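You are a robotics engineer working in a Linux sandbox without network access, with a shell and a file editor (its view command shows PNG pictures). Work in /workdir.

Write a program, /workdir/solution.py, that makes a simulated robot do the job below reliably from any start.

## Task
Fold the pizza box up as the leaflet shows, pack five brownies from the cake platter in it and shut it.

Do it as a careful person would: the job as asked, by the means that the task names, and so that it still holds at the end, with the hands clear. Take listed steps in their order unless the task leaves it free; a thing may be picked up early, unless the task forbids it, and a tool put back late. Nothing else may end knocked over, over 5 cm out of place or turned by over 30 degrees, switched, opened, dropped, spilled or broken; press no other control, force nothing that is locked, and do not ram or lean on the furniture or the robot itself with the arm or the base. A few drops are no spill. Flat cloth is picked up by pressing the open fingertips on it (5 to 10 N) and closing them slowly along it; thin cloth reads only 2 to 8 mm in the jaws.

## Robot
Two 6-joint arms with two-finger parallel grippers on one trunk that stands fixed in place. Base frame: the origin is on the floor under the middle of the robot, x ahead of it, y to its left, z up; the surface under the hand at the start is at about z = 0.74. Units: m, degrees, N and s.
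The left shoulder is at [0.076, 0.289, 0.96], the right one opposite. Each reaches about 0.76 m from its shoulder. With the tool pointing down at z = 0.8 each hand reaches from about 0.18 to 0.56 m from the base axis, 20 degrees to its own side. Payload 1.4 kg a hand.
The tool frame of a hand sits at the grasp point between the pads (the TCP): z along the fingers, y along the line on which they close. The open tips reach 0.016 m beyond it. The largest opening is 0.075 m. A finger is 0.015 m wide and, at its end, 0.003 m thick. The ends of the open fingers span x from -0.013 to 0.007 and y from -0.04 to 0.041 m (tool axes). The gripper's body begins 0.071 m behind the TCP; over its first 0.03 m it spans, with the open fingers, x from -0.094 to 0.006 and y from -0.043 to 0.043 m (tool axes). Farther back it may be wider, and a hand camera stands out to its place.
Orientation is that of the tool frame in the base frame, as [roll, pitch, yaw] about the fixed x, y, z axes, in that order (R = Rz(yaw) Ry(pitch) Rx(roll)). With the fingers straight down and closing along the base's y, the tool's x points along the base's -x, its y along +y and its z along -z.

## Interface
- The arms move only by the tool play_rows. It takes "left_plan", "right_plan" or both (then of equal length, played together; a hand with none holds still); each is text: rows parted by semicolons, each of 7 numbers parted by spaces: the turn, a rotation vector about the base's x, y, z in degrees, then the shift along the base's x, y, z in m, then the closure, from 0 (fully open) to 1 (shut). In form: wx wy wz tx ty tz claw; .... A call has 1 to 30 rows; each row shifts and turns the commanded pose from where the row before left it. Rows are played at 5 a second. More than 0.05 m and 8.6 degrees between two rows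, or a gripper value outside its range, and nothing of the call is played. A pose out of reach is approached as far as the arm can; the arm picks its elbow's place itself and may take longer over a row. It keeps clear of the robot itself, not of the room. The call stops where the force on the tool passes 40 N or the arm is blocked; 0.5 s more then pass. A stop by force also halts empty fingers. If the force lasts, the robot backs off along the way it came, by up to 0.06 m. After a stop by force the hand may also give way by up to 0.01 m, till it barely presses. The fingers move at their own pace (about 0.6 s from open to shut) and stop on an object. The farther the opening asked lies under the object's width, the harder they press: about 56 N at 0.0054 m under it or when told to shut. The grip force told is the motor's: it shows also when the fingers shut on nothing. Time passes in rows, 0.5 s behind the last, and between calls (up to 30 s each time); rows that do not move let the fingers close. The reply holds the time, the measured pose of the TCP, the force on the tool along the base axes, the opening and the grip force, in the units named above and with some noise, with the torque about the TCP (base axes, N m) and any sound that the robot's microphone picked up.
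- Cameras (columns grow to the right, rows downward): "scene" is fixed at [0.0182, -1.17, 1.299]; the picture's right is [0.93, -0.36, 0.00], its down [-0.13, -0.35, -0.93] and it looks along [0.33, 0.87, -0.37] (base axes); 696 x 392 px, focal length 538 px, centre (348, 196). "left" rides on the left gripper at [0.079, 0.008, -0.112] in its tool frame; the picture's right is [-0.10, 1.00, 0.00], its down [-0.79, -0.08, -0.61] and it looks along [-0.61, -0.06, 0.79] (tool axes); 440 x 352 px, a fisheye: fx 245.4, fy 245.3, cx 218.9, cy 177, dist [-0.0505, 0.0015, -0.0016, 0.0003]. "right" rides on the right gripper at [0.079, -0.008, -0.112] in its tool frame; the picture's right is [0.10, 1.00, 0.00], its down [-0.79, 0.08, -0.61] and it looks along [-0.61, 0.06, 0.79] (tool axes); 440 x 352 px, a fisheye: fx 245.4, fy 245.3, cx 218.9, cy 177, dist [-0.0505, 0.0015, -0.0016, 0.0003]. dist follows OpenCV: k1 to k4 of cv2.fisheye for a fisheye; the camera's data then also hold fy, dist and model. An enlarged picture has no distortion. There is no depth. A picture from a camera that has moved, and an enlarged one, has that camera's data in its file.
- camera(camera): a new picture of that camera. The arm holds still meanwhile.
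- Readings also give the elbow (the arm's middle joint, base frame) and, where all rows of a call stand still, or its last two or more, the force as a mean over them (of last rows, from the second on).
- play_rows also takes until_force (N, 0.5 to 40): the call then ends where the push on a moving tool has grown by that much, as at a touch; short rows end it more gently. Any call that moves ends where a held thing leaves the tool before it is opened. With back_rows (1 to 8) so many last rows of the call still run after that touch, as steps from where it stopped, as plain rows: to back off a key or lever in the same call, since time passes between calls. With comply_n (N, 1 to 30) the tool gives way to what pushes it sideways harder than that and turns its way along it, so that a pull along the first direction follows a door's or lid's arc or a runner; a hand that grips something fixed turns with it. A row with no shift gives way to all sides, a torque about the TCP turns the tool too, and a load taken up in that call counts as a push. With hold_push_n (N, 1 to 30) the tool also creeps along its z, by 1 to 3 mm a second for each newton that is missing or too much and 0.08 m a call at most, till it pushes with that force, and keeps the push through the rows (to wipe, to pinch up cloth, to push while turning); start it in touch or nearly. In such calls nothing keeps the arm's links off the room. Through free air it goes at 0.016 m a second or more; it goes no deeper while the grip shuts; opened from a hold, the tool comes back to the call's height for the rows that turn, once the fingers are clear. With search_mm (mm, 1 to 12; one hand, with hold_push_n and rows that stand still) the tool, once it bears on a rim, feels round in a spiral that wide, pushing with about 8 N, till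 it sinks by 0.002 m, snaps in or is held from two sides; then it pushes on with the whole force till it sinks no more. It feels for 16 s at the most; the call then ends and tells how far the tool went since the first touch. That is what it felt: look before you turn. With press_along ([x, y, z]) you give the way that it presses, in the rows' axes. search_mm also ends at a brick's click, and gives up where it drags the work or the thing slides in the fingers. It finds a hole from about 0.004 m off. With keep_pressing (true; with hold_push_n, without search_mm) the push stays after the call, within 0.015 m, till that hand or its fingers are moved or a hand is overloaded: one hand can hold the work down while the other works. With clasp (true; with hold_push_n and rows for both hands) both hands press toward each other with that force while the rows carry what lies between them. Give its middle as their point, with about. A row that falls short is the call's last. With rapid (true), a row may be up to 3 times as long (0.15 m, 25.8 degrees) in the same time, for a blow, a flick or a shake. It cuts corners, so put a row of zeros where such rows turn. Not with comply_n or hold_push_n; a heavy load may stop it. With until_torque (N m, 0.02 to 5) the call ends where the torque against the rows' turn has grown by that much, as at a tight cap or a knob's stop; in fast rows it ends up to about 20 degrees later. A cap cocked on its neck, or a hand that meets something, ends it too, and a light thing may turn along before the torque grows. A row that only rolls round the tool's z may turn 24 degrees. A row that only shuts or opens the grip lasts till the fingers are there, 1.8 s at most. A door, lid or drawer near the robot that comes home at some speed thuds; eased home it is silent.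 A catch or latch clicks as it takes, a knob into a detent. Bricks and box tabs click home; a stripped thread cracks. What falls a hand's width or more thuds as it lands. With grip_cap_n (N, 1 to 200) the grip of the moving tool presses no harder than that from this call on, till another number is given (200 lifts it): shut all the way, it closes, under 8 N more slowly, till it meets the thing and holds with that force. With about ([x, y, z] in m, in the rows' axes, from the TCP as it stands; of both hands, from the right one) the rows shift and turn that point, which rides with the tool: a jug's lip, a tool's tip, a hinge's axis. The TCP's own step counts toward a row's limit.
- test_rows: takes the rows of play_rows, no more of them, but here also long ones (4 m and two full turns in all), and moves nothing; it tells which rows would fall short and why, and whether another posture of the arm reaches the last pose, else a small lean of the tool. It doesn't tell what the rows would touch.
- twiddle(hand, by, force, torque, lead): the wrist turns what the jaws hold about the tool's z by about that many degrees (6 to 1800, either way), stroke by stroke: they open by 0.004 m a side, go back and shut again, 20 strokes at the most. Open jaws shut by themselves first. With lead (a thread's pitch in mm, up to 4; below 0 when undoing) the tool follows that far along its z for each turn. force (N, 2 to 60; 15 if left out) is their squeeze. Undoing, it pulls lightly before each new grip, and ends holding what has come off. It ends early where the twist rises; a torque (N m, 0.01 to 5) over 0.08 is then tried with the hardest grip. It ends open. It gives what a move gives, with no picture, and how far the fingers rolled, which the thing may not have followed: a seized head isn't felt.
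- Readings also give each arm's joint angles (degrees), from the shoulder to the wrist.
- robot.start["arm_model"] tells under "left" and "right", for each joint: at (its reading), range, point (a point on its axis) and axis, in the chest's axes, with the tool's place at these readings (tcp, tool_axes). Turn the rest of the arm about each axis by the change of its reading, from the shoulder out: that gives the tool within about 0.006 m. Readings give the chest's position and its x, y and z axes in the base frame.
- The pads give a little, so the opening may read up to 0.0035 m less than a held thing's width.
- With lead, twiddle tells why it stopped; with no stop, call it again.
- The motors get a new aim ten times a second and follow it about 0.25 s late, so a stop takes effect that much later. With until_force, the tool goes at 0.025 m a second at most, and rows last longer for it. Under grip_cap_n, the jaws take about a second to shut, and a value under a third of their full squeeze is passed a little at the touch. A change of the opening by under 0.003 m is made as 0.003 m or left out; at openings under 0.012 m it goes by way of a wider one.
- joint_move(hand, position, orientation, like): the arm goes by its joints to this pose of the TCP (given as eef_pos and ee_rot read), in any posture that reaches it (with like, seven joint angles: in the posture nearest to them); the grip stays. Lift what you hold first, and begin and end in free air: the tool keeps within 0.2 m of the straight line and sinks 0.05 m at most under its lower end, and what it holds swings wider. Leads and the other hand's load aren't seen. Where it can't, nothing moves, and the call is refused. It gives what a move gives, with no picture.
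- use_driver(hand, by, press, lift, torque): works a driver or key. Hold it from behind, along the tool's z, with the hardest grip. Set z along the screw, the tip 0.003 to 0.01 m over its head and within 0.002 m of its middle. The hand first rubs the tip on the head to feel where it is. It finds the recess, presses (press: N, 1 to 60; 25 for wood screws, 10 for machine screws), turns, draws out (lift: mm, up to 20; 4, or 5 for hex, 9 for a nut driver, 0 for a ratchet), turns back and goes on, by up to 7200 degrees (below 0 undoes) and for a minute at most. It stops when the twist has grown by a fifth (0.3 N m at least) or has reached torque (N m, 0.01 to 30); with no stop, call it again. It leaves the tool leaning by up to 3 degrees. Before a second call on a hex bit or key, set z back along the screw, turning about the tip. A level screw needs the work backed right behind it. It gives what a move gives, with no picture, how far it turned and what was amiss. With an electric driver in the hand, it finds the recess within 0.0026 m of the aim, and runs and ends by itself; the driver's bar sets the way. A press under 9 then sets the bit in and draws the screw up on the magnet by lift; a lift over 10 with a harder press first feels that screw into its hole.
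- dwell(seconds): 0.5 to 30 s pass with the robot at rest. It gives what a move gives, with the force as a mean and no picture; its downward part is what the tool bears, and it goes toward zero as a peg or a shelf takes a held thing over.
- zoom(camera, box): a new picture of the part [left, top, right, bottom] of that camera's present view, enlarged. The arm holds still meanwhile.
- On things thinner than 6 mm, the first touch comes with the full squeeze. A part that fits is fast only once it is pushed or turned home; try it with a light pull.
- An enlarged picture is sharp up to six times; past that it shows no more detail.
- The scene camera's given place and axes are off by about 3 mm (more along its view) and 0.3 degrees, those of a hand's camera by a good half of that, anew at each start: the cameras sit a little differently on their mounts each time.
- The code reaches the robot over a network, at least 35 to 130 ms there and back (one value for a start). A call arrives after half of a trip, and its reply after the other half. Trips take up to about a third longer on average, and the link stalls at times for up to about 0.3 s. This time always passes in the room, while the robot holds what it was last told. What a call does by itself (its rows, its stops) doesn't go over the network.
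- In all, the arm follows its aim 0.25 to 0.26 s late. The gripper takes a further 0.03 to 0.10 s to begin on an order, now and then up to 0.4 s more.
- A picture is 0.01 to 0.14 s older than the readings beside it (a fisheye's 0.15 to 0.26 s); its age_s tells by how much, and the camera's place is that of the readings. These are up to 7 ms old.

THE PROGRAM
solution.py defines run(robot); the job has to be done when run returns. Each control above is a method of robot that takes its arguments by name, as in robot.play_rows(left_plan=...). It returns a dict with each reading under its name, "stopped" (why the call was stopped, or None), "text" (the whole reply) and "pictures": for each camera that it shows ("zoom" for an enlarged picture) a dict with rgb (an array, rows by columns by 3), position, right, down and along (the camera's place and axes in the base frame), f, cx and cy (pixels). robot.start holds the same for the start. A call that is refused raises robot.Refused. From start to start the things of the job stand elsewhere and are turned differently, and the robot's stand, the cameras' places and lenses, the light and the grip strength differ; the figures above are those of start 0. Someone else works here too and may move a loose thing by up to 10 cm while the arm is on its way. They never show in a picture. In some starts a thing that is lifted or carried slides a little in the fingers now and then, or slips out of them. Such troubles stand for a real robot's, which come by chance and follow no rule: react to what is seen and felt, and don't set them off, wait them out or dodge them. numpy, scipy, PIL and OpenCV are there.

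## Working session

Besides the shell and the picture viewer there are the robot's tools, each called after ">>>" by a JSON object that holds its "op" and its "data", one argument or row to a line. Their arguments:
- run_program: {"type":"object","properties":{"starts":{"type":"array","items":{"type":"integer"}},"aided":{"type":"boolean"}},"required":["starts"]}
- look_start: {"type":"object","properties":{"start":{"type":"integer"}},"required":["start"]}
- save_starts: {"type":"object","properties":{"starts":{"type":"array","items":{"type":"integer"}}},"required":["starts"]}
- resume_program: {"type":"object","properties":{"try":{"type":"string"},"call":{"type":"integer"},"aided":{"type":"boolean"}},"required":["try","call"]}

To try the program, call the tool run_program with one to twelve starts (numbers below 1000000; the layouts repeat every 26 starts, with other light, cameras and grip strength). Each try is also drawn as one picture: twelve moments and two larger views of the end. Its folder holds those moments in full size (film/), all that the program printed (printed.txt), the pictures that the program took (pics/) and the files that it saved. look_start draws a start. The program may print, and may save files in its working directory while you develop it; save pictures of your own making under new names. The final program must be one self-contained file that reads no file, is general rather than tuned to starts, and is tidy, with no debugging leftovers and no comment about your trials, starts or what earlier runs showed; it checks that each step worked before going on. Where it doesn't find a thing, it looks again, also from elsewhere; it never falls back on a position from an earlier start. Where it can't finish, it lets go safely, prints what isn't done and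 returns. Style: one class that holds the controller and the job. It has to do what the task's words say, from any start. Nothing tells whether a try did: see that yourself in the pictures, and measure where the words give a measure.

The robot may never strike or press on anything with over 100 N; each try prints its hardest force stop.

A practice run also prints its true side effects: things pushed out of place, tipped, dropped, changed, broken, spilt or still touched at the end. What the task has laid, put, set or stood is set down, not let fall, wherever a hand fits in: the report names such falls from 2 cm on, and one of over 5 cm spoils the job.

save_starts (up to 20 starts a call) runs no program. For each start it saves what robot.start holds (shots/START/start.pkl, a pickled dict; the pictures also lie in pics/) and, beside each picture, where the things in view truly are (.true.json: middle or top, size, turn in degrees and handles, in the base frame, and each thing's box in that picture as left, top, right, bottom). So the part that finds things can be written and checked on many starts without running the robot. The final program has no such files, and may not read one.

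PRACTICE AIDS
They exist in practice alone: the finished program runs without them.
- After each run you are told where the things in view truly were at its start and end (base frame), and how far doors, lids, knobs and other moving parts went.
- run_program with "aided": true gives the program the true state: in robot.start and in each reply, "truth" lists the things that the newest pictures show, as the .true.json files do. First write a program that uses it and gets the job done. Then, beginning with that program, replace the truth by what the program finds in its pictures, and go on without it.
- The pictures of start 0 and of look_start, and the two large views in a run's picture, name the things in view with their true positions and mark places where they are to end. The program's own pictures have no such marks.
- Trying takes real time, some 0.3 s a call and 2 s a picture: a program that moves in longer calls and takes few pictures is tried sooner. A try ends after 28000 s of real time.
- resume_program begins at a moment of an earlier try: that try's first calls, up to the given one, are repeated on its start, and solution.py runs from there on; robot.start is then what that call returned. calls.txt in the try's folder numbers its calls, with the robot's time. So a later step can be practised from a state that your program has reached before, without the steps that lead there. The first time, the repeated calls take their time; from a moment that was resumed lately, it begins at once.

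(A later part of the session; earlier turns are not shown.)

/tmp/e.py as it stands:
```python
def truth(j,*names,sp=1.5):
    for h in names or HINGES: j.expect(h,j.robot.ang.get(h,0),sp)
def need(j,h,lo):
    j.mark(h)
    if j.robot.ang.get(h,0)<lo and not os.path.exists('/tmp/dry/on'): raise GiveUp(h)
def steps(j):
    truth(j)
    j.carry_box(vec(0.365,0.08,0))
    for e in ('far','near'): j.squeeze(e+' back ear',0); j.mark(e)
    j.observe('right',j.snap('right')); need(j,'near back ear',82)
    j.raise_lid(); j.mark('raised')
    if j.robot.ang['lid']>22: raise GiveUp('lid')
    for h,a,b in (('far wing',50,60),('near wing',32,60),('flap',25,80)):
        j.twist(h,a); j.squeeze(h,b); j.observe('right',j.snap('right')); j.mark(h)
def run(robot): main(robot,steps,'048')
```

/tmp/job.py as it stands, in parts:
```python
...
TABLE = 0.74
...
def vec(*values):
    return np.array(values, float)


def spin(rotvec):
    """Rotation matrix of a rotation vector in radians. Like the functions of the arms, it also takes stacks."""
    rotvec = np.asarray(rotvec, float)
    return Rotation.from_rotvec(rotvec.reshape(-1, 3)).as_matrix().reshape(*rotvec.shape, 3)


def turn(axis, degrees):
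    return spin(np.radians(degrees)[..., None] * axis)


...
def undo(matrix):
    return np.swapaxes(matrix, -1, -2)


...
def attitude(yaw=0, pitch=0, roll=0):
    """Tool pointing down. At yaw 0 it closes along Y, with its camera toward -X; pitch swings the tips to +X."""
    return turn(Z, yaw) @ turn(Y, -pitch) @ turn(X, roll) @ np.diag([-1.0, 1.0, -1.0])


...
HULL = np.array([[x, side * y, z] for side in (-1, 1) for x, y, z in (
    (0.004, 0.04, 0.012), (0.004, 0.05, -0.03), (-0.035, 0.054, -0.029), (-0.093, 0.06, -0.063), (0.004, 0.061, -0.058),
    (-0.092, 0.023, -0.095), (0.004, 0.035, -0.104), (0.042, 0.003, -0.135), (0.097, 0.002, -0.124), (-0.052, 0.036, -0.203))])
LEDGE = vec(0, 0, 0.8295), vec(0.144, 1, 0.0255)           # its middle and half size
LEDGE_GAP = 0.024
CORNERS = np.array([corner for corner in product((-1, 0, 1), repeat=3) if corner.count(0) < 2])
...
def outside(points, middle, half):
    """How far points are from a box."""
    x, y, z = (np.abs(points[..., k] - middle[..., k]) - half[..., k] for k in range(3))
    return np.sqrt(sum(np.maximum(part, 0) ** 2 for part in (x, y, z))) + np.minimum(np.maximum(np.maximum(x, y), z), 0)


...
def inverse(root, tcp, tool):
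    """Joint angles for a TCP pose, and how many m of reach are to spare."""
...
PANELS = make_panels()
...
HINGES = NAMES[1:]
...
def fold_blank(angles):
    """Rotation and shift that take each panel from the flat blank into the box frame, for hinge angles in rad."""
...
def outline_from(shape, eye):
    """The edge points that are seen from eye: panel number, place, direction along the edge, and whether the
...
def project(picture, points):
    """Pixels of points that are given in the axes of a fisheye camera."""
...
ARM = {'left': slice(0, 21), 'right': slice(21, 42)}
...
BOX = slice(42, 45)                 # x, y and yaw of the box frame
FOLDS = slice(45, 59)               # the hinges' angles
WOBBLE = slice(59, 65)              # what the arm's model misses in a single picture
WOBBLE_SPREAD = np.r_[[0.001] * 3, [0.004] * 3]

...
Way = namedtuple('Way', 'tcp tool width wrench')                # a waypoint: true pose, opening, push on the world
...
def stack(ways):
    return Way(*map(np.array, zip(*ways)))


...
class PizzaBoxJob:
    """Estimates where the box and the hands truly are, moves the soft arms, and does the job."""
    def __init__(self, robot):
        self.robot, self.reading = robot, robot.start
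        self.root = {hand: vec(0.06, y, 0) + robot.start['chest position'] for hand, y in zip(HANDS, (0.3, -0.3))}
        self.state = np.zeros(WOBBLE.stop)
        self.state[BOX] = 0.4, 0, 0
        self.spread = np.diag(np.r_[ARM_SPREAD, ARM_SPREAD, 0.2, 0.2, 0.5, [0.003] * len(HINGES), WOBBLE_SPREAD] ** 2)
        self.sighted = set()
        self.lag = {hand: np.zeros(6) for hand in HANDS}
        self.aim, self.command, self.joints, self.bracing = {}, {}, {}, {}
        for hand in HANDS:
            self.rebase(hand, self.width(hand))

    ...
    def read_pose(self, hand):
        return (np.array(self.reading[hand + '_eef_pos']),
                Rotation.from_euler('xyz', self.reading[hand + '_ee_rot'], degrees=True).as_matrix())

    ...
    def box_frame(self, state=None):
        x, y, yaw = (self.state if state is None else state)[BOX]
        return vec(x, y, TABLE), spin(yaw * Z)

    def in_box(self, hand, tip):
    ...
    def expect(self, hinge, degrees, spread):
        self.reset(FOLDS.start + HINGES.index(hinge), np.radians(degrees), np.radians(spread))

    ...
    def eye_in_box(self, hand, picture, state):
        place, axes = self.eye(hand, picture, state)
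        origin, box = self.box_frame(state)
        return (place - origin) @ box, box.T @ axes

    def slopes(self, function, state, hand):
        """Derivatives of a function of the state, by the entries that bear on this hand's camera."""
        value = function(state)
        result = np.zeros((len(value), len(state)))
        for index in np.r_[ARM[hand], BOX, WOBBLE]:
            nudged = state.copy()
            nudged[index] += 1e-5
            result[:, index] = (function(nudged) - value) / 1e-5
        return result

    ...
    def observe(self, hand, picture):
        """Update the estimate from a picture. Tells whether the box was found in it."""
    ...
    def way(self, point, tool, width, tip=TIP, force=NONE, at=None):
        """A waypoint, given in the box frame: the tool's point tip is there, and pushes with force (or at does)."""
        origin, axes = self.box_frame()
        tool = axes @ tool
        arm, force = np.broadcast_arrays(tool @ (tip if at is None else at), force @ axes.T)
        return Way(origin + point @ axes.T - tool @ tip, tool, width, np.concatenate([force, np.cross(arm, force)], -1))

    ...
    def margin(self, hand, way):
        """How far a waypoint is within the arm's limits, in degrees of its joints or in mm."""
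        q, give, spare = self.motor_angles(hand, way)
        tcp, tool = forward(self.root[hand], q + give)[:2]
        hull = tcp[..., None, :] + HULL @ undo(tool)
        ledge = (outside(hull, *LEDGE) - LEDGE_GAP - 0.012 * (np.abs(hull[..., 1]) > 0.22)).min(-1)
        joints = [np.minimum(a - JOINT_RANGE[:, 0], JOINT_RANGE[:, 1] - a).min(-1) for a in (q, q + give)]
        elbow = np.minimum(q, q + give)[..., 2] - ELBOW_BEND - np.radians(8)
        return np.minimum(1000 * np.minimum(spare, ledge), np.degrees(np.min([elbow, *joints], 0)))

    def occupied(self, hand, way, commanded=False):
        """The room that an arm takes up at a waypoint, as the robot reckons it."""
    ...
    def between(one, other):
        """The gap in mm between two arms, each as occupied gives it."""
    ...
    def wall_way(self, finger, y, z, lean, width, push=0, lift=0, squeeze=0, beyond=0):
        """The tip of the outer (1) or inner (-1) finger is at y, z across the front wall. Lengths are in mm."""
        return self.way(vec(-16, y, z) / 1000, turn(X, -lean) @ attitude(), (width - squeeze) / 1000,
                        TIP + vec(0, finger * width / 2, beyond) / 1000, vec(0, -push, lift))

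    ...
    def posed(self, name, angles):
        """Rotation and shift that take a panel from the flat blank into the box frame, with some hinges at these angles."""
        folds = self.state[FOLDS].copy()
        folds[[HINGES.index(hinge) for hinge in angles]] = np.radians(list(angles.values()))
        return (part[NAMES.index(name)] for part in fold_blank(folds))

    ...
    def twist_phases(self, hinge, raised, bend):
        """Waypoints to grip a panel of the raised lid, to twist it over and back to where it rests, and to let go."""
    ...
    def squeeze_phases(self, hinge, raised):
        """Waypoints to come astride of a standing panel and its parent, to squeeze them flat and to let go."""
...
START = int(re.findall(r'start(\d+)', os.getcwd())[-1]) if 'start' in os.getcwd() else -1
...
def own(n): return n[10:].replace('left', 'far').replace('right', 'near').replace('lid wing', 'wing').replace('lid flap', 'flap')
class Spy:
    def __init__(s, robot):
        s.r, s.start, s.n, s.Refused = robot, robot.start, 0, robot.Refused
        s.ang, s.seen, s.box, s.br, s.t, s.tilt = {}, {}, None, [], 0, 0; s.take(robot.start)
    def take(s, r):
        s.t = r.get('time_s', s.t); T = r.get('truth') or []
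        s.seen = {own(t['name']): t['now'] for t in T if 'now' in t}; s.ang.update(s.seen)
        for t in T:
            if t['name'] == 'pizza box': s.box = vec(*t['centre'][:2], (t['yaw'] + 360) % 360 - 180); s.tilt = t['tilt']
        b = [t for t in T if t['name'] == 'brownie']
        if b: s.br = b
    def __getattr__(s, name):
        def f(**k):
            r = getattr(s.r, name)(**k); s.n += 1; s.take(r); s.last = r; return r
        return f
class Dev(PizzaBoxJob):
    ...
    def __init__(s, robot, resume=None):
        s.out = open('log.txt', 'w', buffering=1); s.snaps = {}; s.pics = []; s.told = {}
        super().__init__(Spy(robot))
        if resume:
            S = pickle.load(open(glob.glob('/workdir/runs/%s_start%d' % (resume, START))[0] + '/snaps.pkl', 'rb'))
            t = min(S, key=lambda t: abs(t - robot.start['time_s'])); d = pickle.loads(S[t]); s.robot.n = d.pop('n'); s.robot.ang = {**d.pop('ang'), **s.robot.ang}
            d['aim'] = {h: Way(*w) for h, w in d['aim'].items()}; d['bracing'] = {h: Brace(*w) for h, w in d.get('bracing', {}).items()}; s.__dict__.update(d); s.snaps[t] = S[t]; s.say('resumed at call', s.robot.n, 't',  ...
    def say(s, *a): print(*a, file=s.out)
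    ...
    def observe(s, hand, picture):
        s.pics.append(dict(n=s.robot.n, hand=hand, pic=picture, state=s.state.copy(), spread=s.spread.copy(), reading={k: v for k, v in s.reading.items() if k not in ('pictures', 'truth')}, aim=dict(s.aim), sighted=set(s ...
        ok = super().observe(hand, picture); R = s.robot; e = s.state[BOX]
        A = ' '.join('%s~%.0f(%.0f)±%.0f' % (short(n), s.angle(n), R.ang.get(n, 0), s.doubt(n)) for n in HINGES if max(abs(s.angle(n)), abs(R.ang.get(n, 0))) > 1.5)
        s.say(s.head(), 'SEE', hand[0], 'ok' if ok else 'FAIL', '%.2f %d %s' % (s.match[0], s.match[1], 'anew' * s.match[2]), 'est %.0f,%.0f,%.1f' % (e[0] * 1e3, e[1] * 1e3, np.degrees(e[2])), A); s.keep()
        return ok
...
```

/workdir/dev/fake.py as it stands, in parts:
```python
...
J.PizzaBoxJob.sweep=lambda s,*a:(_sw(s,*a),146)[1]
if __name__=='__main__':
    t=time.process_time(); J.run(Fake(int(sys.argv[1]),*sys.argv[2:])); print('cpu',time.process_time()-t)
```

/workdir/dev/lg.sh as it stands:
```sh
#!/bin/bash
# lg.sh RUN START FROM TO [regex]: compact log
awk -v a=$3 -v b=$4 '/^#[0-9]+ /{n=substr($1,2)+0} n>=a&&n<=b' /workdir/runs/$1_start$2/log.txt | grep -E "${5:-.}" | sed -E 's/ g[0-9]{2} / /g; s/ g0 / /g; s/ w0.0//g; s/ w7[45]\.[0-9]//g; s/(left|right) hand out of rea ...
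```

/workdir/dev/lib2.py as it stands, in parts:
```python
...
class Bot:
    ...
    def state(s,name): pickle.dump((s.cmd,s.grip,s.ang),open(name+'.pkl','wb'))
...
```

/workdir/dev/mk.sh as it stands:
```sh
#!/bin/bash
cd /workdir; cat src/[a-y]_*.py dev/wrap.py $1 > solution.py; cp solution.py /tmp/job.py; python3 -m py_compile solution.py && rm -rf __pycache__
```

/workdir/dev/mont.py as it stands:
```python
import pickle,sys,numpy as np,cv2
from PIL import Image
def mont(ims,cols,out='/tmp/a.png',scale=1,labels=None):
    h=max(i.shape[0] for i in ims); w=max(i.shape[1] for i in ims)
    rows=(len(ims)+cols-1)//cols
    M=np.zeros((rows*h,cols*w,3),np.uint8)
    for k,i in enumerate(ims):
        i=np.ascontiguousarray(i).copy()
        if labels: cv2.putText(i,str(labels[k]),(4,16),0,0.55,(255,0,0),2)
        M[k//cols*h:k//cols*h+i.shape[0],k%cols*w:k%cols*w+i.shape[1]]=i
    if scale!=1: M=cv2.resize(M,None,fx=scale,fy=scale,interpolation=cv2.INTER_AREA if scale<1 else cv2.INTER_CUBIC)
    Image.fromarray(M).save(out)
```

```bash
cd /workdir && sed -i 's/return \[\[vee(rest, slant, OPEN, gap, off) for off in (0.09, 0.065)\]/return [[vee(rest, slant, OPEN, gap, off) for off in (0.078, 0.062)]/' src/g_lid.py && dev/mk.sh /tmp/e.py && python3 dev/fake.py 1 048 247 2>&1 | tail -5
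```

```text
MARK near #267 t448 IW=90 WT=89 FW=89 fFE=90 nFE=90 nBE=71 fBE=78 fS=89 nS=89
MARK near back ear #268 t448 IW=90 WT=89 FW=89 fFE=90 nFE=90 nBE=71 fBE=78 fS=89 nS=89
GIVEUP near back ear
MARK end #268 t448 IW=90 WT=89 FW=89 fFE=90 nFE=90 nBE=71 fBE=78 fS=89 nS=89
cpu 0.29195306099999996
```

>>> {"op": "resume_program", "data": {
  "try": "048_start1",
  "call": 247,
  "aided": true
}}

```text
start 1: the program ran to its end; ended at 569 s after 81 calls; force stops 0; side effects: bake box front is still touched; bake box inner is still touched; picture: runs/050_start1/film.png
truly, at the start (base frame, m): pizza box middle [0.325, -0.022, 0.741], turned 175.0 degrees; brownie middle [0.565, 0.005, 0.757], turned -91.0 degrees; pizza box inside top [0.325, -0.024, 0.743], turned 175.0 degrees; brownie middle [0.564, 0.083, 0.757], turned -92.0 degrees; brownie middle [0.566, -0.072, 0.757], turned -88.0 degrees; brownie middle [0.566, 0.16, 0.757], turned -87.0 degrees; brownie middle [0.565, -0.15, 0.757], turned -87.0 degrees; pizza box inner wall middle [0.341, 0.162, 0.741], turned to 0.0 degrees (shut 90.0, open 0.0); pizza box wall top middle [0.338, 0.133, 0.741], turned to -0.0 degrees (shut 90.0, open 0.0); pizza box front wall middle [0.336, 0.105, 0.741], turned to -0.0 degrees (shut 90.0, open 0.0); pizza box left front ear middle [0.457, 0.094, 0.741], turned to -0.0 degrees (shut 90.0, open 0.0); pizza box right front ear middle [0.214, 0.115, 0.741], turned to -0.0 degrees (shut 90.0, open 0.0); pizza box back wall middle [0.314, -0.149, 0.741], turned to -0.0 degrees (shut 90.0, open 0.0); pizza box lid middle [0.304, -0.27, 0.741], turned to 0.0 degrees (shut 90.0, open 0.0); pizza box right back ear middle [0.193, -0.138, 0.741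], turned to 0.0 degrees (shut 90.0, open 0.0); pizza box left back ear middle [0.436, -0.159, 0.741], turned to 0.0 degrees (shut 90.0, open 0.0)
truly, at the end (base frame, m): pizza box middle [0.386, 0.093, 0.741], turned -178.0 degrees; brownie middle [0.565, 0.005, 0.757], turned -91.0 degrees; pizza box inside top [0.386, 0.091, 0.743], turned -178.0 degrees; brownie middle [0.564, 0.083, 0.757], turned -92.0 degrees; brownie middle [0.566, -0.072, 0.757], turned -88.0 degrees; brownie middle [0.566, 0.16, 0.757], turned -87.0 degrees; brownie middle [0.565, -0.15, 0.757], turned -87.0 degrees; pizza box inner wall middle [0.383, 0.188, 0.767], turned to 92.2 degrees (shut 90.0, open 0.0); pizza box front wall middle [0.383, 0.194, 0.767], turned to 90.4 degrees (shut 90.0, open 0.0); pizza box wall top middle [0.383, 0.191, 0.793], turned to 88.4 degrees (shut 90.0, open 0.0); pizza box right front ear middle [0.315, 0.189, 0.767], turned to 89.9 degrees (shut 90.0, open 0.0); pizza box lid flap middle [0.395, -0.256, 0.837], turned to 1.0 degrees (shut 90.0, open 0.0); pizza box right side middle [0.289, 0.09, 0.767], turned to 89.2 degrees (shut 90.0, open 0.0); pizza box left side middle [0.483, 0.096, 0.767], turned to 89.2 degrees (shut 90.0, open 0.0); pizza box right lid wing middle [0.28, -0.152, 0.797], turned to 0.3 degrees (shut 90.0, open 0.0); pizza box lid middle [0.392, -0.146, 0.795], turned to -2.0 degrees (shut 90.0, open 0.0)
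truly, parts that move: pizza box inner wall turns from 90 (shut) to 0 (open) degrees: 0 at the start, 0 to 93.5 on the way, 92.2 at the end; pizza box wall top turns from 90 (shut) to 0 (open) degrees: -0 at the start, -0 to 89 on the way, 88.4 at the end; pizza box front wall turns from 90 (shut) to 0 (open) degrees: -0 at the start, -0 to 90.4 on the way, 90.4 at the end; pizza box left front ear turns from 90 (shut) to 0 (open) degrees: -0 at the start, -0 to -0 on the way, -0 at the end; pizza box right front ear turns from 90 (shut) to 0 (open) degrees: -0 at the start, -0 to 89.9 on the way, 89.9 at the end; pizza box back wall turns from 90 (shut) to 0 (open) degrees: -0 at the start, -2.8 to 22.8 on the way, 22.8 at the end; pizza box lid turns from 90 (shut) to 0 (open) degrees: 0 at the start, -2.8 to 13.7 on the way, -2 at the end; pizza box right back ear turns from 90 (shut) to 0 (open) degrees: 0 at the start, 0 to 172 on the way, 94.1 at the end
MARK far #263 t441 IW=92 WT=89 FW=90 fFE=90 nFE=90 nBE=71 fBE=95 fS=89 nS=89
MARK near #271 t455 IW=92 WT=89 FW=90 fFE=90 nFE=90 nBE=94 fBE=94 fS=89 nS=89
MARK near back ear #272 t455 IW=92 WT=89 FW=90 fFE=90 nFE=90 nBE=94 fBE=94 fS=89 nS=89
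MARK raised #280 t476 IW=92 WT=88 FW=90 fFE=90 nFE=90 nBE=94 fBE=94 fS=89 nS=89
MARK far wing #294 t506 IW=92 WT=88 FW=90 fFE=90 nFE=90 L=-2 nBE=94 fBE=94 fW=54 fS=89 nS=89
MARK near wing #315 t537 IW=92 WT=88 FW=90 fFE=90 nFE=90 BW=23 L=-2 nBE=94 fBE=94 fW=54 fS=89 nS=89
MARK flap #328 t569 IW=92 WT=88 FW=90 fFE=90 nFE=90 BW=23 L=-2 nBE=94 fBE=94 fW=54 fS=89 nS=89
MARK end #328 t569 IW=92 WT=88 FW=90 fFE=90 nFE=90 BW=23 L=-2 nBE=94 fBE=94 fW=54 fS=89 nS=89
```

```bash
cd /workdir && W=190 dev/lg.sh 050 1 247 400 | sed -E 's/ (FW|WT|IW|[fn]S|[fn]FE)~[^ ]*//g'
```

```text
#248 carry_box B373,-2,0.0 WT=89 IW=90 FW=89 nFE=90 nS=89 fS=89 nBE=71 fBE=78 |l -16,101,100 w45.1 F-1,1,-0 
#249 carry_box SEE l ok 0.92 192 est 359,-2,-0.5 fBE~79(78)±1 nBE~71(71)±1
#250 carry_box |l -16,98,66 w45.1 F-0,-1,1 
#251 carry_box |l -16,97,16 w45.1 F-0,0,0 
#252 carry_box B373,1,0.0 IW=92 |l -16,97,14 w8.6 F-0,-0,1 
#253 carry_box B367,5,-1.0 tilt6 BW=-3 |l -19,104,18 w8.6 F0,-0,-0 
#254 carry_box B373,87,0.0 tilt6 |l -18,104,19 w8.6 F2,-1,-2 
#255 carry_box B376,84,0.0 tilt7 |l -17,102,23 w8.6 F-0,0,-2 
#256 carry_box B380,86,1.0 BW=-0 |l -14,102,13 w8.4 F2,-1,8 
#257 peer |r 109,-114,105 F-1,-1,1 
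#258 peer SEE r ok 0.95 174 est 367,85,0.5 fBE~79(78)±2 nBE~71(71)±2
#259 squeeze |r 101,-115,23 F-0,0,-0 
#260 squeeze |r 104,-115,21 F-2,-0,-0 
#261 squeeze B377,87,0.0 FW=90 fBE=170 |r 102,-91,21 w7.3 F-1,-2,0 
#262 squeeze fBE=172 |r 102,-92,18 w4.1 F-1,-2,2 
#263 squeeze fBE=95 |r 77,-87,91 F-2,-2,-0 
MARK far #263 IW=92 WT=89 FW=90 fFE=90 nFE=90 nBE=71 fBE=95 fS=89 nS=89
#264 peer |r -106,-118,103 F2,1,-0 
#265 peer SEE r FAIL 0.42 62 anew est 367,85,0.5 fBE~94(95)±6 nBE~71(71)±2
#266 squeeze |r -108,-116,25 F-0,0,2 
#267 squeeze |r -108,-117,25 F-2,-2,2 
#268 squeeze |r -107,-117,24 F-2,-1,2 
#269 squeeze B383,87,2.0 nBE=170 |r -89,-92,18 w8.1 g1 F0,1,0 
#270 squeeze nBE=172 |r -91,-92,17 w5.1 F1,2,1 
#271 squeeze nBE=94 |r -59,-90,87 F0,-0,-1 
MARK near #271 IW=92 WT=89 FW=90 fFE=90 nFE=90 nBE=94 fBE=94 fS=89 nS=89
#272 steps SEE r ok 0.78 128 est 369,87,0.7 fBE~94(94)±6 nBE~93(94)±6
MARK near back ear #272 IW=92 WT=89 FW=90 fFE=90 nFE=90 nBE=94 fBE=94 fS=89 nS=89
#273 raise_lid |r -57,-322,314 F1,0,0 
#274 raise_lid B382,111,1.0 tilt38 IW=93 WT=87 L=-2 |l -16,108,22 w8.6 F-2,0,-0 
#275 raise_lid B383,111,1.0 tilt38 |r -6,-278,268 F-0,-0,2 
#276 raise_lid FL=11 |r -7,-276,265 w2.2 F0,0,-0 
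#277 raise_lid B388,88,2.0 tilt2 FL=0 L=14 |l -10,97,13 w8.6 F1,-2,8 |r -7,-313,150 w1.9 F0,0,0 
#278 raise_lid B387,91,2.0 FL=-9 L=9 |r -4,-66,257 w2.2 F0,-3,-0 
#279 raise_lid FL=1 L=1 |r -6,-283,181 w2.2 F1,3,1 
#280 raise_lid L=-1 |r -44,-316,217 F1,1,-1 
MARK raised #280 IW=92 WT=88 FW=90 fFE=90 nFE=90 nBE=94 fBE=94 fS=89 nS=89
#281 peer |r 110,-294,198 w61.8 F-3,0,-0 
#282 peer SEE r ok 0.71 131 est 375,87,1.0 BW~35(0)±3 L~-3(-1)±3 fBE~93(94)±6 nBE~93(94)±6
#283 twist B386,93,2.0 IW=92 WT=88 |r 112,-266,105 w61.8 F2,-0,-1 
#284 twist fW=1 L=-3 |r 112,-268,109 w2.2 F-3,1,-1 
#285 twist fW=110 L=2 |r 84,-223,161 w2.2 F1,1,-0 
#286 twist fW=55 L=-1 |r 102,-305,154 w25.1 F-1,1,0 
#287 peer |r 76,-322,172 F-2,1,0 
#288 peer SEE r ok 0.69 125 est 374,88,1.1 BW~34(0)±3 L~-3(-1)±3 fBE~93(94)±6 fW~62(55)±6 nBE~93(94)±6
#289 squeeze L=-2 |r 74,-258,121 F2,-1,-1 
#290 squeeze |r 71,-257,123 F1,-1,0 
#291 squeeze |r 71,-204,171 w8.1 F2,-1,-0 
#292 squeeze |r 72,-206,171 F1,0,1 
#293 squeeze |r 71,-314,169 F-3,1,-0 
#294 steps SEE r ok 0.72 141 est 373,88,1.1 BW~35(0)±2 L~-3(-2)±3 fBE~92(94)±6 fW~95(54)±6 nBE~93(94)±6
MARK far wing #294 IW=92 WT=88 FW=90 fFE=90 nFE=90 L=-2 nBE=94 fBE=94 fW=54 fS=89 nS=89
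#295 peer |r -129,-331,149 w64.0 F1,-0,-1 OOR robot 0.005
#296 peer |r -128,-332,149 w60.2 F1,-1,0 OOR robot 0.03
#297 peer |r -128,-332,149 w60.2 F1,-0,0 OOR robot 0.032
#298 peer SEE r FAIL 0.20 46 anew est 373,88,1.1 BW~35(0)±2 L~-3(-2)±3 fBE~92(94)±6 fW~95(54)±6 nBE~93(9
#299 twist |r -128,-331,148 w60.2 F0,-1,-0 OOR robot 0.019
#300 twist |r -109,-273,115 w60.2 F0,-0,1 OOR robot 0.013
#301 twist |r -110,-272,114 w60.2 F-1,0,1 OOR robot 0.02
#302 twist |r -110,-272,114 w30.0 F0,-0,1 OOR robot 0.01
#303 twist |r -110,-272,114 F-1,-1,-0 OOR robot 0.02
#304 twist |r -118,-276,157 w25.1 F0,0,-0 
#305 peer |r -167,-292,140 w41.0 F-1,1,0 OOR robot 0.007
#306 peer |r -166,-292,140 F0,1,-1 OOR robot 0.004
#307 peer |r -167,-292,140 F-1,0,0 OOR robot 0.002
#308 peer SEE r FAIL 0.52 117 anew est 373,88,1.1 BW~35(0)±2 L~-3(-2)±3 fBE~92(94)±6 fW~95(54)±6 nBE~93(
#309 squeeze |r -166,-292,140 F-0,0,0 OOR robot 0.002
#310 squeeze |r -166,-292,140 F-1,-0,0 OOR robot 0.006
#311 squeeze |r -166,-292,140 F-0,1,0 OOR robot 0.007
#312 squeeze |r -166,-292,140 F-0,-0,-0 OOR robot 0.008
#313 squeeze BW=23 |r -70,-203,157 F0,-0,1 
#314 squeeze |r -105,-297,157 F1,1,-2 
#315 steps SEE r FAIL 0.21 48 anew est 373,88,1.1 BW~35(23)±2 L~-3(-2)±3 fBE~92(94)±6 fW~95(54)±6 nBE~93
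MARK near wing #315 IW=92 WT=88 FW=90 fFE=90 nFE=90 BW=23 L=-2 nBE=94 fBE=94 fW=54 fS=89 nS=89
#316 peer |r -54,-375,173 w59.9 F-0,2,1 
#317 peer SEE r FAIL 0.19 53 anew est 373,88,1.1 BW~35(23)±2 L~-3(-2)±3 fBE~92(94)±6 fW~95(54)±6 nBE~93(
#318 twist |r -8,-322,138 w59.9 F0,-1,0 
#319 twist |r -7,-320,138 F-0,-0,0 
#320 twist |r -8,-318,103 F-1,-1,-0 
#321 twist |r -39,-304,188 w25.1 F-0,-1,-1 
#322 peer |r -53,-332,162 F0,-0,-0 
#323 peer SEE r FAIL 0.10 22 anew est 373,88,1.1 BW~35(23)±2 L~-3(-2)±3 FL~62(1)±6 fBE~92(94)±6 fW~95(54)±6
#324 squeeze |r -6,-278,141 F-0,-0,0 
#325 squeeze |r -9,-147,212 w7.3 F-1,-1,-0 
#326 squeeze |r -7,-148,213 F1,-1,0 
#327 squeeze |r -50,-321,166 F-0,1,-1 
#328 steps SEE r FAIL 0.09 20 anew est 373,88,1.1 BW~35(23)±2 L~-3(-2)±3 FL~94(1)±6 fBE~92(94)±6 fW~95(54)±6
MARK flap #328 IW=92 WT=88 FW=90 fFE=90 nFE=90 BW=23 L=-2 nBE=94 fBE=94 fW=54 fS=89 nS=89
MARK end #328 IW=92 WT=88 FW=90 fFE=90 nFE=90 BW=23 L=-2 nBE=94 fBE=94 fW=54 fS=89 nS=89
```

View /workdir/runs/050_start1/film.png

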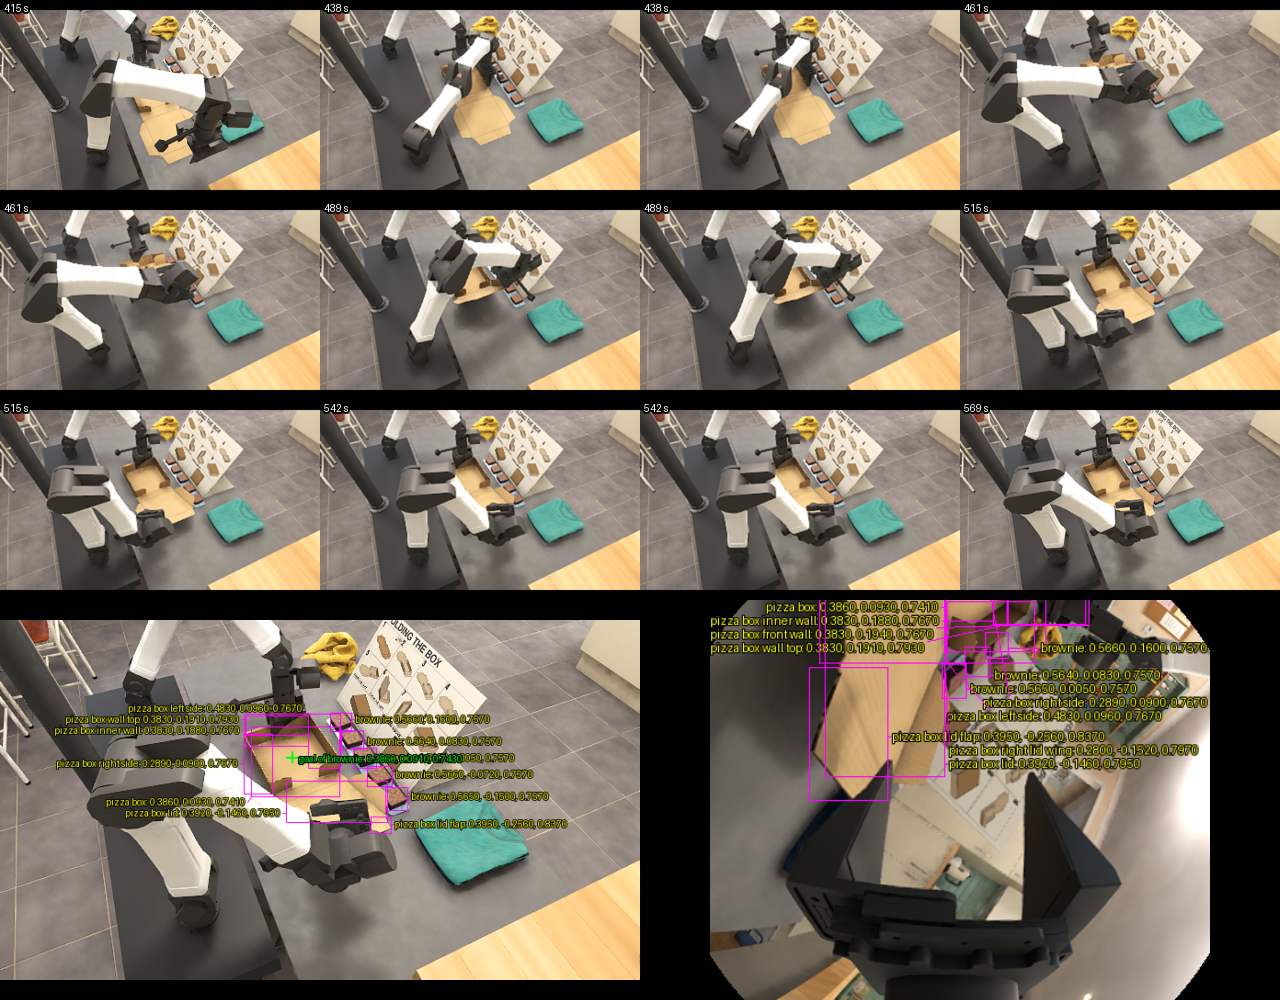

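```bash
cd /workdir
cat dev/show.py; ls dev/old; cat /tmp/t.py | head -40; ls runs/050_start1 runs/050_start1/film
```

```text
import sys,glob; sys.path.insert(0,'/workdir/dev')
from mont import *
d=sorted(glob.glob('/workdir/runs/*'))[-1] if sys.argv[1]=='last' else glob.glob('/workdir/runs/%s*'%sys.argv[1])[0]
L=[e for e in pickle.load(open(d+'/L.pkl','rb')) if 'pic' in e]
idx=eval('list(range(len(L)))[%s]'%sys.argv[2]) if ':' in sys.argv[2] else eval('[%s]'%sys.argv[2])
mont([L[i]['pic']['rgb'] for i in idx],int(sys.argv[3]) if len(sys.argv)>3 else 4,scale=float(sys.argv[4]) if len(sys.argv)>4 else 0.8,labels=['%d %s'%(i,L[i]['tag']) for i in idx])
src5
import sys,pickle; sys.path.insert(0,'/tmp')
from job import *
j=PizzaBoxJob.__new__(PizzaBoxJob)
S=pickle.load(open('/workdir/runs/048_start1/snaps.pkl','rb')); d=pickle.loads(S[max(S)]); j.__dict__.update(d)
j.state[BOX]=0.365,0.08,0
hold=j.wall_grip_phases()[4][0]
def m(tag,ph):
    print('%-12s'%tag,[int(j.margin('right',stack(p)).min()) for p in ph],'gap',[int(j.between(j.occupied('right',stack(p),True),j.occupied('left',hold,True)).min()) for p in ph])
for e in ('far','near'): m(e+' ear',j.squeeze_phases(e+' back ear',0))
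m('raise',j.raise_phases()); j.expect('back wall',44,1)
for h,a,b in (('far wing',50,60),('near wing',32,60),('flap',25,80)): m(h,j.twist_phases(h,a,112)); m(h,j.squeeze_phases(h,b))
runs/050_start1:
calls.txt
film
film.png
log.txt
pics
pics.pkl
printed.txt
snaps.pkl
solution.py

runs/050_start1/film:
00_415s.png
01_438s.png
02_438s.png
03_461s.png
04_461s.png
05_489s.png
06_489s.png
07_515s.png
08_515s.png
09_542s.png
10_542s.png
11_569s.png
```

```bash
cd /workdir && cat > dev/ov.py <<'E'
# ov.py RUN START CALL[,CALL..] [cols] [scale]: re-run observe on the logged pictures and draw the outline -> /tmp/a.png
import sys,pickle,glob; sys.path.insert(0,'/tmp')
from job import *
def load(run,start):
    d=glob.glob('/workdir/runs/%s_start%s'%(run,start))[0]
    return pickle.load(open(d+'/pics.pkl','rb')),pickle.load(open(d+'/snaps.pkl','rb'))
def mk(p,S):
    j=PizzaBoxJob.__new__(PizzaBoxJob); j.__dict__.update(pickle.loads(S[max(S)]))
    j.state,j.spread,j.reading,j.sighted=p['state'].copy(),p['spread'].copy(),p['reading'],set(p['sighted']); j.aim={h:Way(*w) for h,w in p['aim'].items()}
    return j
def draw(j,p,k=1.5,text=''):
    im=cv2.resize(p['pic']['rgb'],None,fx=k,fy=k); place,axes=j.eye_in_box(p['hand'],p['pic'],j.state)
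    _,pt,_,_,bare=outline_from(fold_blank(j.state[FOLDS]),place)
    for q,b in zip(project(p['pic'],(pt-place)@axes),bare): cv2.circle(im,tuple(np.round((q+.5)*k).astype(int).tolist()),1,(255,0,0) if b else (0,0,255),-1)
    cv2.putText(im,text,(4,14),0,0.5,(0,255,0),1); return im
def sheet(ims,cols):
    ims=ims+[ims[0]*0]*(-len(ims)%cols); cv2.imwrite('/tmp/a.png',np.vstack([np.hstack(ims[i:i+cols]) for i in range(0,len(ims),cols)])[...,::-1])
if __name__=='__main__':
    P,S=load(*sys.argv[1:3]); ims=[]
    for n in map(int,sys.argv[3].split(',')):
        p=min(P,key=lambda p:abs(p['n']-n)); j=mk(p,S); ok=j.observe(p['hand'],p['pic']); ims.append(draw(j,p,float(sys.argv[5]) if len(sys.argv)>5 else 1.2,'%d %s'%(p['n'],ok)))
    sheet(ims,int(sys.argv[4]) if len(sys.argv)>4 else 3)
E
python3 dev/ov.py 050 1 282,288,294,298,317,323 3 1.0
```

```text
(no output)
```

View /tmp/a.png

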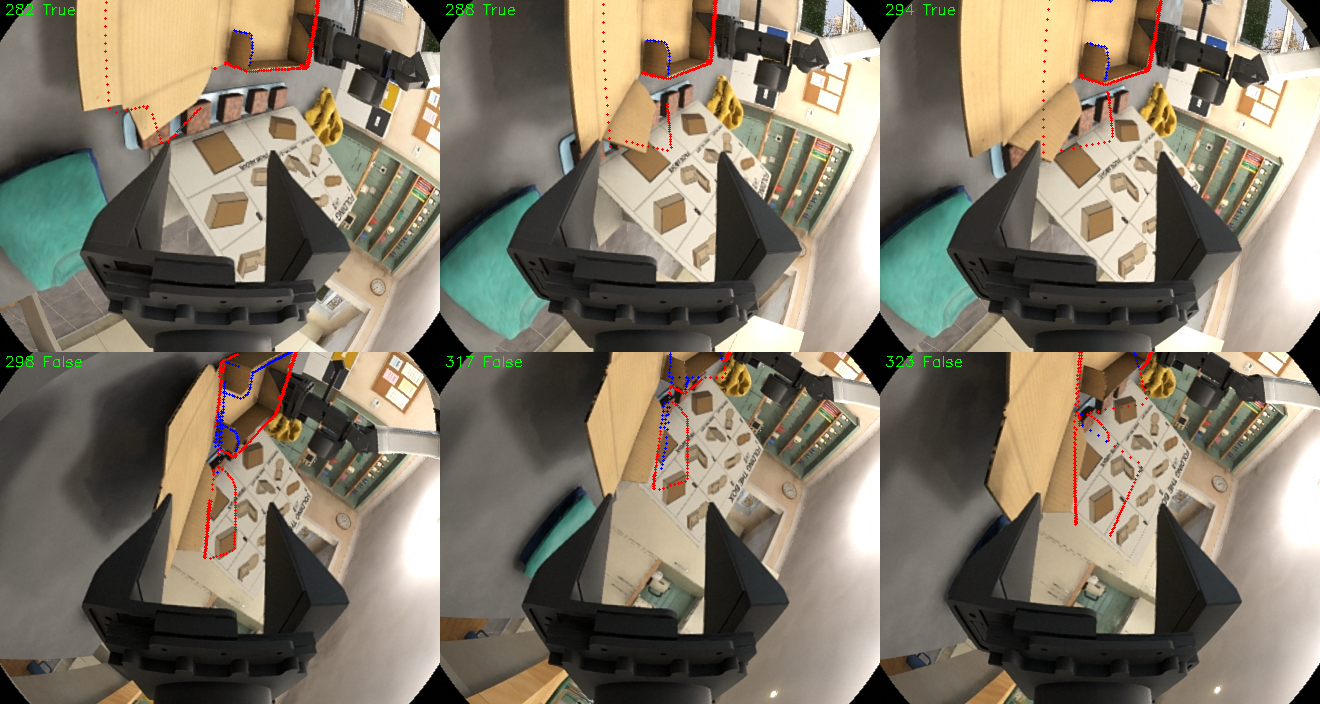

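```bash
cd /workdir && python3 - <<'E'
import re
def sub(f,a,b,n=1):
    s=open(f).read(); assert a in s,(f,a); open(f,'w').write(s.replace(a,b) if n==0 else s.replace(a,b,n))
sub('src/a_head.py',"WOBBLE_SPREAD = np.r_","TILT = 65                           # how far the box is tipped on its front edge\nWOBBLE_SPREAD = np.r_")
sub('src/a_head.py',"LEDGE_GAP = 0.024","COLUMN = vec(0, 0, -0.03), vec(0.04, 0.04, 0.08)           # the same for the foot of each arm, from its root\nLEDGE_GAP = 0.024")
sub('src/b_see.py',"np.zeros(WOBBLE.stop)","np.zeros(TILT + 1)")
sub('src/b_see.py',"* len(HINGES), WOBBLE_SPREAD] ** 2)","* len(HINGES), WOBBLE_SPREAD, 0] ** 2)")
sub('src/b_see.py',"""        x, y, yaw = (self.state if state is None else state)[BOX]
        return vec(x, y, TABLE), spin(yaw * Z)
""","""        x, y, yaw, tilt = (self.state if state is None else state)[np.r_[BOX, TILT]]
        level = spin(yaw * Z)
        axes = level @ spin(-tilt * X)
        return vec(x, y, TABLE) + (level - axes) @ (0.103 * Y), axes
""")
sub('src/b_see.py',"np.r_[ARM[hand], BOX, WOBBLE]","np.r_[ARM[hand], BOX, WOBBLE, TILT]")
sub('src/c_move.py',"""        joints = [np.minimum(a""","""        ledge = np.minimum(ledge, outside(hull - self.root[hand], *COLUMN).min(-1) - LEDGE_GAP)
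        joints = [np.minimum(a""")
sub('dev/wrap.py',"s.__dict__.update(d); s.snaps","s.__dict__.update(d); pad(s); s.snaps")
sub('dev/wrap.py',"class Spy:","def pad(j):\n    n = TILT + 1 - len(j.state); j.state = np.pad(j.state, (0, n)); j.spread = np.pad(j.spread, (0, n))\nclass Spy:")
sub('dev/ov.py',"    return j\n","    pad(j); return j\n")
E
dev/mk.sh /tmp/e.py
cat > /tmp/t.py <<'E'
import sys,pickle; sys.path.insert(0,'/tmp')
from job import *
j=PizzaBoxJob.__new__(PizzaBoxJob)
S=pickle.load(open('/workdir/runs/050_start1/snaps.pkl','rb')); D={pickle.loads(v)['n']:pickle.loads(v) for t,v in sorted(S.items())}
for n in (297,300,303,307,312,318,324,325):
    j.__dict__.update(D[n]); pad(j); tcp,tool=j.read_pose('right'); hull=tcp+HULL@tool.T
    print(n,(tcp*1e3).round(),'col %.0f ledge %.0f'%(1e3*outside(hull-j.root['right'],*COLUMN).min(),1e3*outside(hull,*LEDGE).min()),np.degrees(inverse(j.root['right'],tcp,tool)[0]).round(), [l[-120:] for l in j.reading['text'].split('\n') if 'out of reach' in l])
print(j.root, np.degrees(j.state[:6]),np.degrees(j.state[21:27]))
E
python3 /tmp/t.py
```

```text
Traceback (most recent call last):
  File "/tmp/t.py", line 6, in <module>
    j.__dict__.update(D[n]); pad(j); tcp,tool=j.read_pose('right'); hull=tcp+HULL@tool.T
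                      ~^^^
KeyError: 297
```

```bash
cd /workdir && sed -i 's/j.__dict__.update(D\[n\])/n=min(D,key=lambda k:abs(k-n)); j.__dict__.update(D[n])/' /tmp/t.py && python3 /tmp/t.py
```

```text
296 [ 252. -266.  894.] col 9 ledge 64 [-35.  -4. 148.  41. -62. -28.] ["h, approached as far as the arm can: row 1 (row 1: the arm would meet the robot's body; short by 0.03 m and 4.0 degrees)"]
300 [ 271. -201.  867.] col 24 ledge 25 [-15.  -9. 170. -21. -58.  20.] [", approached as far as the arm can: row 3 (row 3: the arm would meet the robot's body; short by 0.013 m and 1.0 degrees)"]
303 [ 271. -200.  866.] col 24 ledge 24 [-14.  -8. 170. -21. -58.  20.] ["h, approached as far as the arm can: row 1 (row 1: the arm would meet the robot's body; short by 0.02 m and 2.0 degrees)"]
306 [ 223. -221.  889.] col 30 ledge 59 [-14.  -1. 141.  50. -42.   6.] [", approached as far as the arm can: row 1 (row 1: the arm would meet the robot's body; short by 0.004 m and 7.0 degrees)"]
312 [ 223. -221.  890.] col 30 ledge 60 [-14.  -1. 141.  50. -42.   7.] [", approached as far as the arm can: row 1 (row 1: the arm would meet the robot's body; short by 0.008 m and 7.0 degrees)"]
318 [ 372. -248.  890.] col 121 ledge 90 [-19.   7. 146. -13. -59.  19.] []
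324 [ 373. -202.  895.] col 123 ledge 90 [-11.   9. 153. -36. -57.  37.] []
325 [367. -48. 979.] col 224 ledge 174 [ 41.  -0. 112.  28.  12.  38.] []
{'left': array([0.1, 0.3, 1. ]), 'right': array([ 0.1, -0.3,  1. ])} [-0.5 -0.2 -0.1  1.6  0.5  0.7] [-0.5 -0.5  1.4  2.9 -0.1  1.4]
```

```bash
cd /workdir && sed -i 's/COLUMN = vec(0, 0, -0.03), vec(0.04, 0.04, 0.08) /COLUMN = vec(0, 0, -0.03), vec(0.05, 0.06, 0.09) /' src/a_head.py && dev/mk.sh /tmp/e.py
cat > /tmp/t.py <<'E'
import sys,pickle; sys.path.insert(0,'/tmp')
from job import *
j=PizzaBoxJob.__new__(PizzaBoxJob)
S=pickle.load(open('/workdir/runs/050_start1/snaps.pkl','rb')); j.__dict__.update(pickle.loads(S[max(S)])); pad(j); j.state[:42]=0
j.expect('back wall',23,1); j.expect('lid',-2,1)
def sc(ph):
    w=stack([w for p in ph for w in p]); hull=w.tcp[:,None]+HULL@undo(w.tool)
    hold=j.wall_way(0,98,17,0,0)
    return min(j.margin('right',w).min(), j.between(j.occupied('right',w,True),j.occupied('left',hold,True)).min(), 1000*(hull[...,2]-0.775).min(), j.margin('left',hold))
res=[]
for y,yaw,T in product((0.1,0.15,0.2,0.25,0.3),(-20,-10,0,10,20),(0,12,24,36)):
    j.state[BOX]=0.365,y,np.radians(yaw); j.state[TILT]=np.radians(T); r=[]
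    for h in ('far wing','near wing','flap'):
        r.append(max((int(sc(j.twist_phases(h,a,112))),a) for a in (10,23,35,50)))
        r.append(max((int(sc(j.squeeze_phases(h,a))),a) for a in (30,45,60,80)))
    res.append((min(m for m,a in r),y,yaw,T,r))
for r in sorted(res)[::-1][:14]: print(r)
print(); 
for r in sorted(r for r in res if r[3]==0)[::-1][:5]: print(r)
E
python3 /tmp/t.py
```

```text
(-9, 0.15, 0, 24, [(-3, 23), (6, 30), (-9, 10), (18, 60), (0, 10), (37, 45)])
(-13, 0.1, 0, 24, [(-13, 35), (-1, 30), (2, 10), (16, 60), (10, 10), (34, 45)])
(-20, 0.25, 0, 12, [(31, 35), (32, 30), (-20, 10), (-14, 60), (15, 10), (15, 60)])
(-20, 0.2, 0, 24, [(2, 23), (12, 30), (-20, 10), (19, 45), (-13, 10), (41, 45)])
(-26, 0.2, 0, 12, [(24, 35), (31, 30), (-7, 10), (-26, 80), (20, 10), (15, 60)])
(-30, 0.3, 0, 12, [(33, 23), (33, 30), (-30, 10), (-14, 60), (2, 10), (19, 60)])
(-32, 0.15, -10, 24, [(20, 23), (24, 30), (-32, 10), (-18, 60), (-18, 10), (31, 45)])
(-35, 0.15, 0, 12, [(12, 35), (18, 45), (-35, 50), (-26, 80), (16, 10), (17, 60)])
(-36, 0.25, 10, 12, [(-36, 35), (-2, 30), (2, 10), (14, 60), (35, 10), (32, 60)])
(-38, 0.3, 10, 12, [(-38, 23), (-14, 30), (-7, 10), (15, 60), (22, 10), (34, 45)])
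(-39, 0.25, 0, 24, [(0, 23), (0, 30), (-29, 10), (21, 45), (-39, 10), (36, 45)])
(-39, 0.2, 10, 12, [(-39, 35), (-11, 30), (3, 10), (5, 80), (33, 10), (33, 60)])
(-43, 0.2, -10, 24, [(28, 23), (30, 30), (-43, 10), (14, 45), (-30, 10), (35, 45)])
(-45, 0.15, 10, 12, [(-45, 50), (-19, 45), (-8, 35), (5, 80), (27, 10), (27, 60)])

(-60, 0.3, 10, 0, [(-23, 35), (14, 30), (-26, 50), (-60, 80), (23, 23), (15, 60)])
(-60, 0.1, 0, 0, [(-9, 50), (0, 60), (-57, 50), (-60, 80), (-11, 50), (-14, 80)])
(-69, 0.2, 10, 0, [(-45, 50), (-14, 45), (-38, 50), (-69, 80), (18, 35), (19, 80)])
(-70, 0.25, 10, 0, [(-33, 50), (6, 30), (-26, 50), (-70, 80), (23, 23), (17, 80)])
(-71, 0.3, 0, 0, [(2, 50), (21, 45), (-45, 50), (-71, 80), (0, 23), (-10, 80)])
```

```bash
cd /workdir && python3 - <<'E'
s=open('/tmp/t.py').read(); s=s[:s.index('res=[]')]
s+='''
base=dict(j.ASTRIDE)
for h in ('far wing','near wing','flap'):
    res=[]
    for y,yaw,T in product((0.05,0.1,0.15,0.2,0.25,0.3),(-20,-10,0,10,20,30),(0,12,24,36,48)):
        j.state[BOX]=0.365,y,np.radians(yaw); j.state[TILT]=np.radians(T)
        r=[max((int(sc(j.twist_phases(h,a,110))),a) for a in (23,35,50)), max((int(sc(j.squeeze_phases(h,a))),a) for a in (30,45,60))]
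        res.append((min(m for m,a in r),y,yaw,T,r))
    print(h)
    for r in sorted(res)[::-1][:9]: print('  ',r)
'''
open('/tmp/t.py','w').write(s)
E
python3 /tmp/t.py
```

```text
far wing
   (33, 0.3, 0, 12, [(33, 23), (33, 30)])
   (32, 0.2, -10, 12, [(32, 35), (33, 30)])
   (31, 0.25, 0, 12, [(31, 35), (32, 30)])
   (31, 0.15, -10, 12, [(31, 35), (31, 45)])
   (31, 0.15, -20, 12, [(32, 50), (31, 30)])
   (31, 0.1, -20, 12, [(31, 50), (31, 45)])
   (28, 0.2, -10, 24, [(28, 23), (30, 30)])
   (26, 0.25, -10, 12, [(34, 35), (26, 30)])
   (25, 0.15, -20, 24, [(34, 23), (25, 30)])
near wing
   (5, 0.2, 20, 12, [(15, 23), (5, 60)])
   (4, 0.25, 20, 12, [(8, 23), (4, 60)])
   (1, 0.3, 20, 12, [(1, 23), (10, 60)])
   (0, 0.2, 20, 24, [(0, 23), (16, 60)])
   (0, 0.2, 10, 12, [(0, 23), (5, 60)])
   (0, 0.15, 20, 24, [(0, 23), (12, 60)])
   (0, 0.1, 10, 24, [(0, 23), (10, 60)])
   (-3, 0.25, 20, 24, [(-3, 23), (20, 45)])
   (-4, 0.15, 10, 24, [(-4, 23), (16, 60)])
flap
   (28, 0.25, 20, 12, [(28, 23), (33, 60)])
   (27, 0.2, 20, 12, [(28, 23), (27, 60)])
   (27, 0.15, 10, 12, [(27, 23), (27, 60)])
   (25, 0.25, 30, 12, [(28, 23), (25, 45)])
   (23, 0.3, 20, 0, [(23, 23), (25, 60)])
   (23, 0.2, 30, 12, [(25, 23), (23, 60)])
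   (23, 0.15, 20, 12, [(25, 23), (23, 60)])
   (22, 0.2, 10, 12, [(22, 23), (33, 60)])
   (22, 0.1, 10, 12, [(24, 23), (22, 60)])
```

```bash
cd /workdir && python3 - <<'E'
s=open('/tmp/t.py').read(); s=s[:s.index('base=dict')]
s+='''
def tw(h,mir,beta,raised,t0,t1):
    P=PANELS[h]; k=P.outward[0]; crease=vec(k*0.092,-0.31,0)
    tool=attitude(roll=90) if (k>0)==mir else turn(Y,180)@attitude(roll=90)
    tool=turn(Z,k*beta)@tool; lead=vec(0.007 if mir else -0.01,0,0.016); W=[]
    for t,off in [(t0,0.06)]+[(t,0) for t in np.linspace(t0,t1,8)]:
        r,sh=j.posed('lid',{'back wall':23+(raised-23)*min(2*(t-t0)/(t1-t0),1)}); sw=turn(np.cross(P.outward,Z),t)
        W.append(j.way(r@(crease+0.02*sw@P.outward)+sh,r@sw@tool,0.06*(t==t0),lead+off*Z))
    return [W]
for h,mir,t0,t1 in (('far wing',True,0,165),('near wing',True,0,165),('near wing',True,45,165),('near wing',False,0,135),('near wing',False,0,95)):
    res=[]
    for y,yaw,T,beta in product((0.1,0.2,0.3,0.38),(-20,0,20,35),(0,12,24,40),(22,40) if mir else (25,40)):
        j.state[BOX]=0.365,y,np.radians(yaw); j.state[TILT]=np.radians(T)
        res.append(max((int(sc(tw(h,mir,beta,a,t0,t1))),y,yaw,T,beta,a) for a in (23,40,60)))
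    print(h,mir,t0,t1,sorted(res)[::-1][:6])
'''
open('/tmp/t2.py','w').write(s)
E
time python3 /tmp/t2.py
```

```text
far wing True 0 165 [(32, 0.38, -20, 12, 22, 23), (29, 0.3, -20, 12, 22, 23), (20, 0.2, -20, 12, 22, 40), (7, 0.2, -20, 24, 22, 23), (0, 0.38, -20, 0, 22, 40), (0, 0.3, -20, 12, 40, 23)]
near wing True 0 165 [(29, 0.2, -20, 24, 22, 23), (27, 0.1, -20, 24, 22, 23), (22, 0.3, -20, 24, 22, 23), (10, 0.2, 0, 24, 22, 23), (9, 0.3, 0, 24, 22, 23), (8, 0.1, -20, 24, 40, 23)]
near wing True 45 165 [(36, 0.38, 0, 12, 22, 23), (34, 0.3, 0, 12, 22, 23), (26, 0.2, 0, 12, 22, 23), (25, 0.2, -20, 24, 22, 23), (21, 0.3, -20, 24, 22, 23), (21, 0.1, -20, 24, 22, 23)]
near wing False 0 135 [(4, 0.2, 20, 0, 25, 23), (3, 0.3, 20, 0, 25, 23), (1, 0.1, 20, 0, 25, 40), (0, 0.2, 20, 12, 25, 23), (-6, 0.2, 20, 0, 40, 23), (-6, 0.1, 20, 12, 25, 23)]
near wing False 0 95 [(23, 0.2, 20, 12, 25, 23), (19, 0.2, 20, 12, 40, 23), (17, 0.1, 20, 12, 40, 23), (15, 0.1, 20, 12, 25, 23), (12, 0.3, 20, 12, 25, 23), (8, 0.3, 20, 12, 40, 23)]
real	0m20.426s
user	0m20.395s
sys	0m0.119s
```

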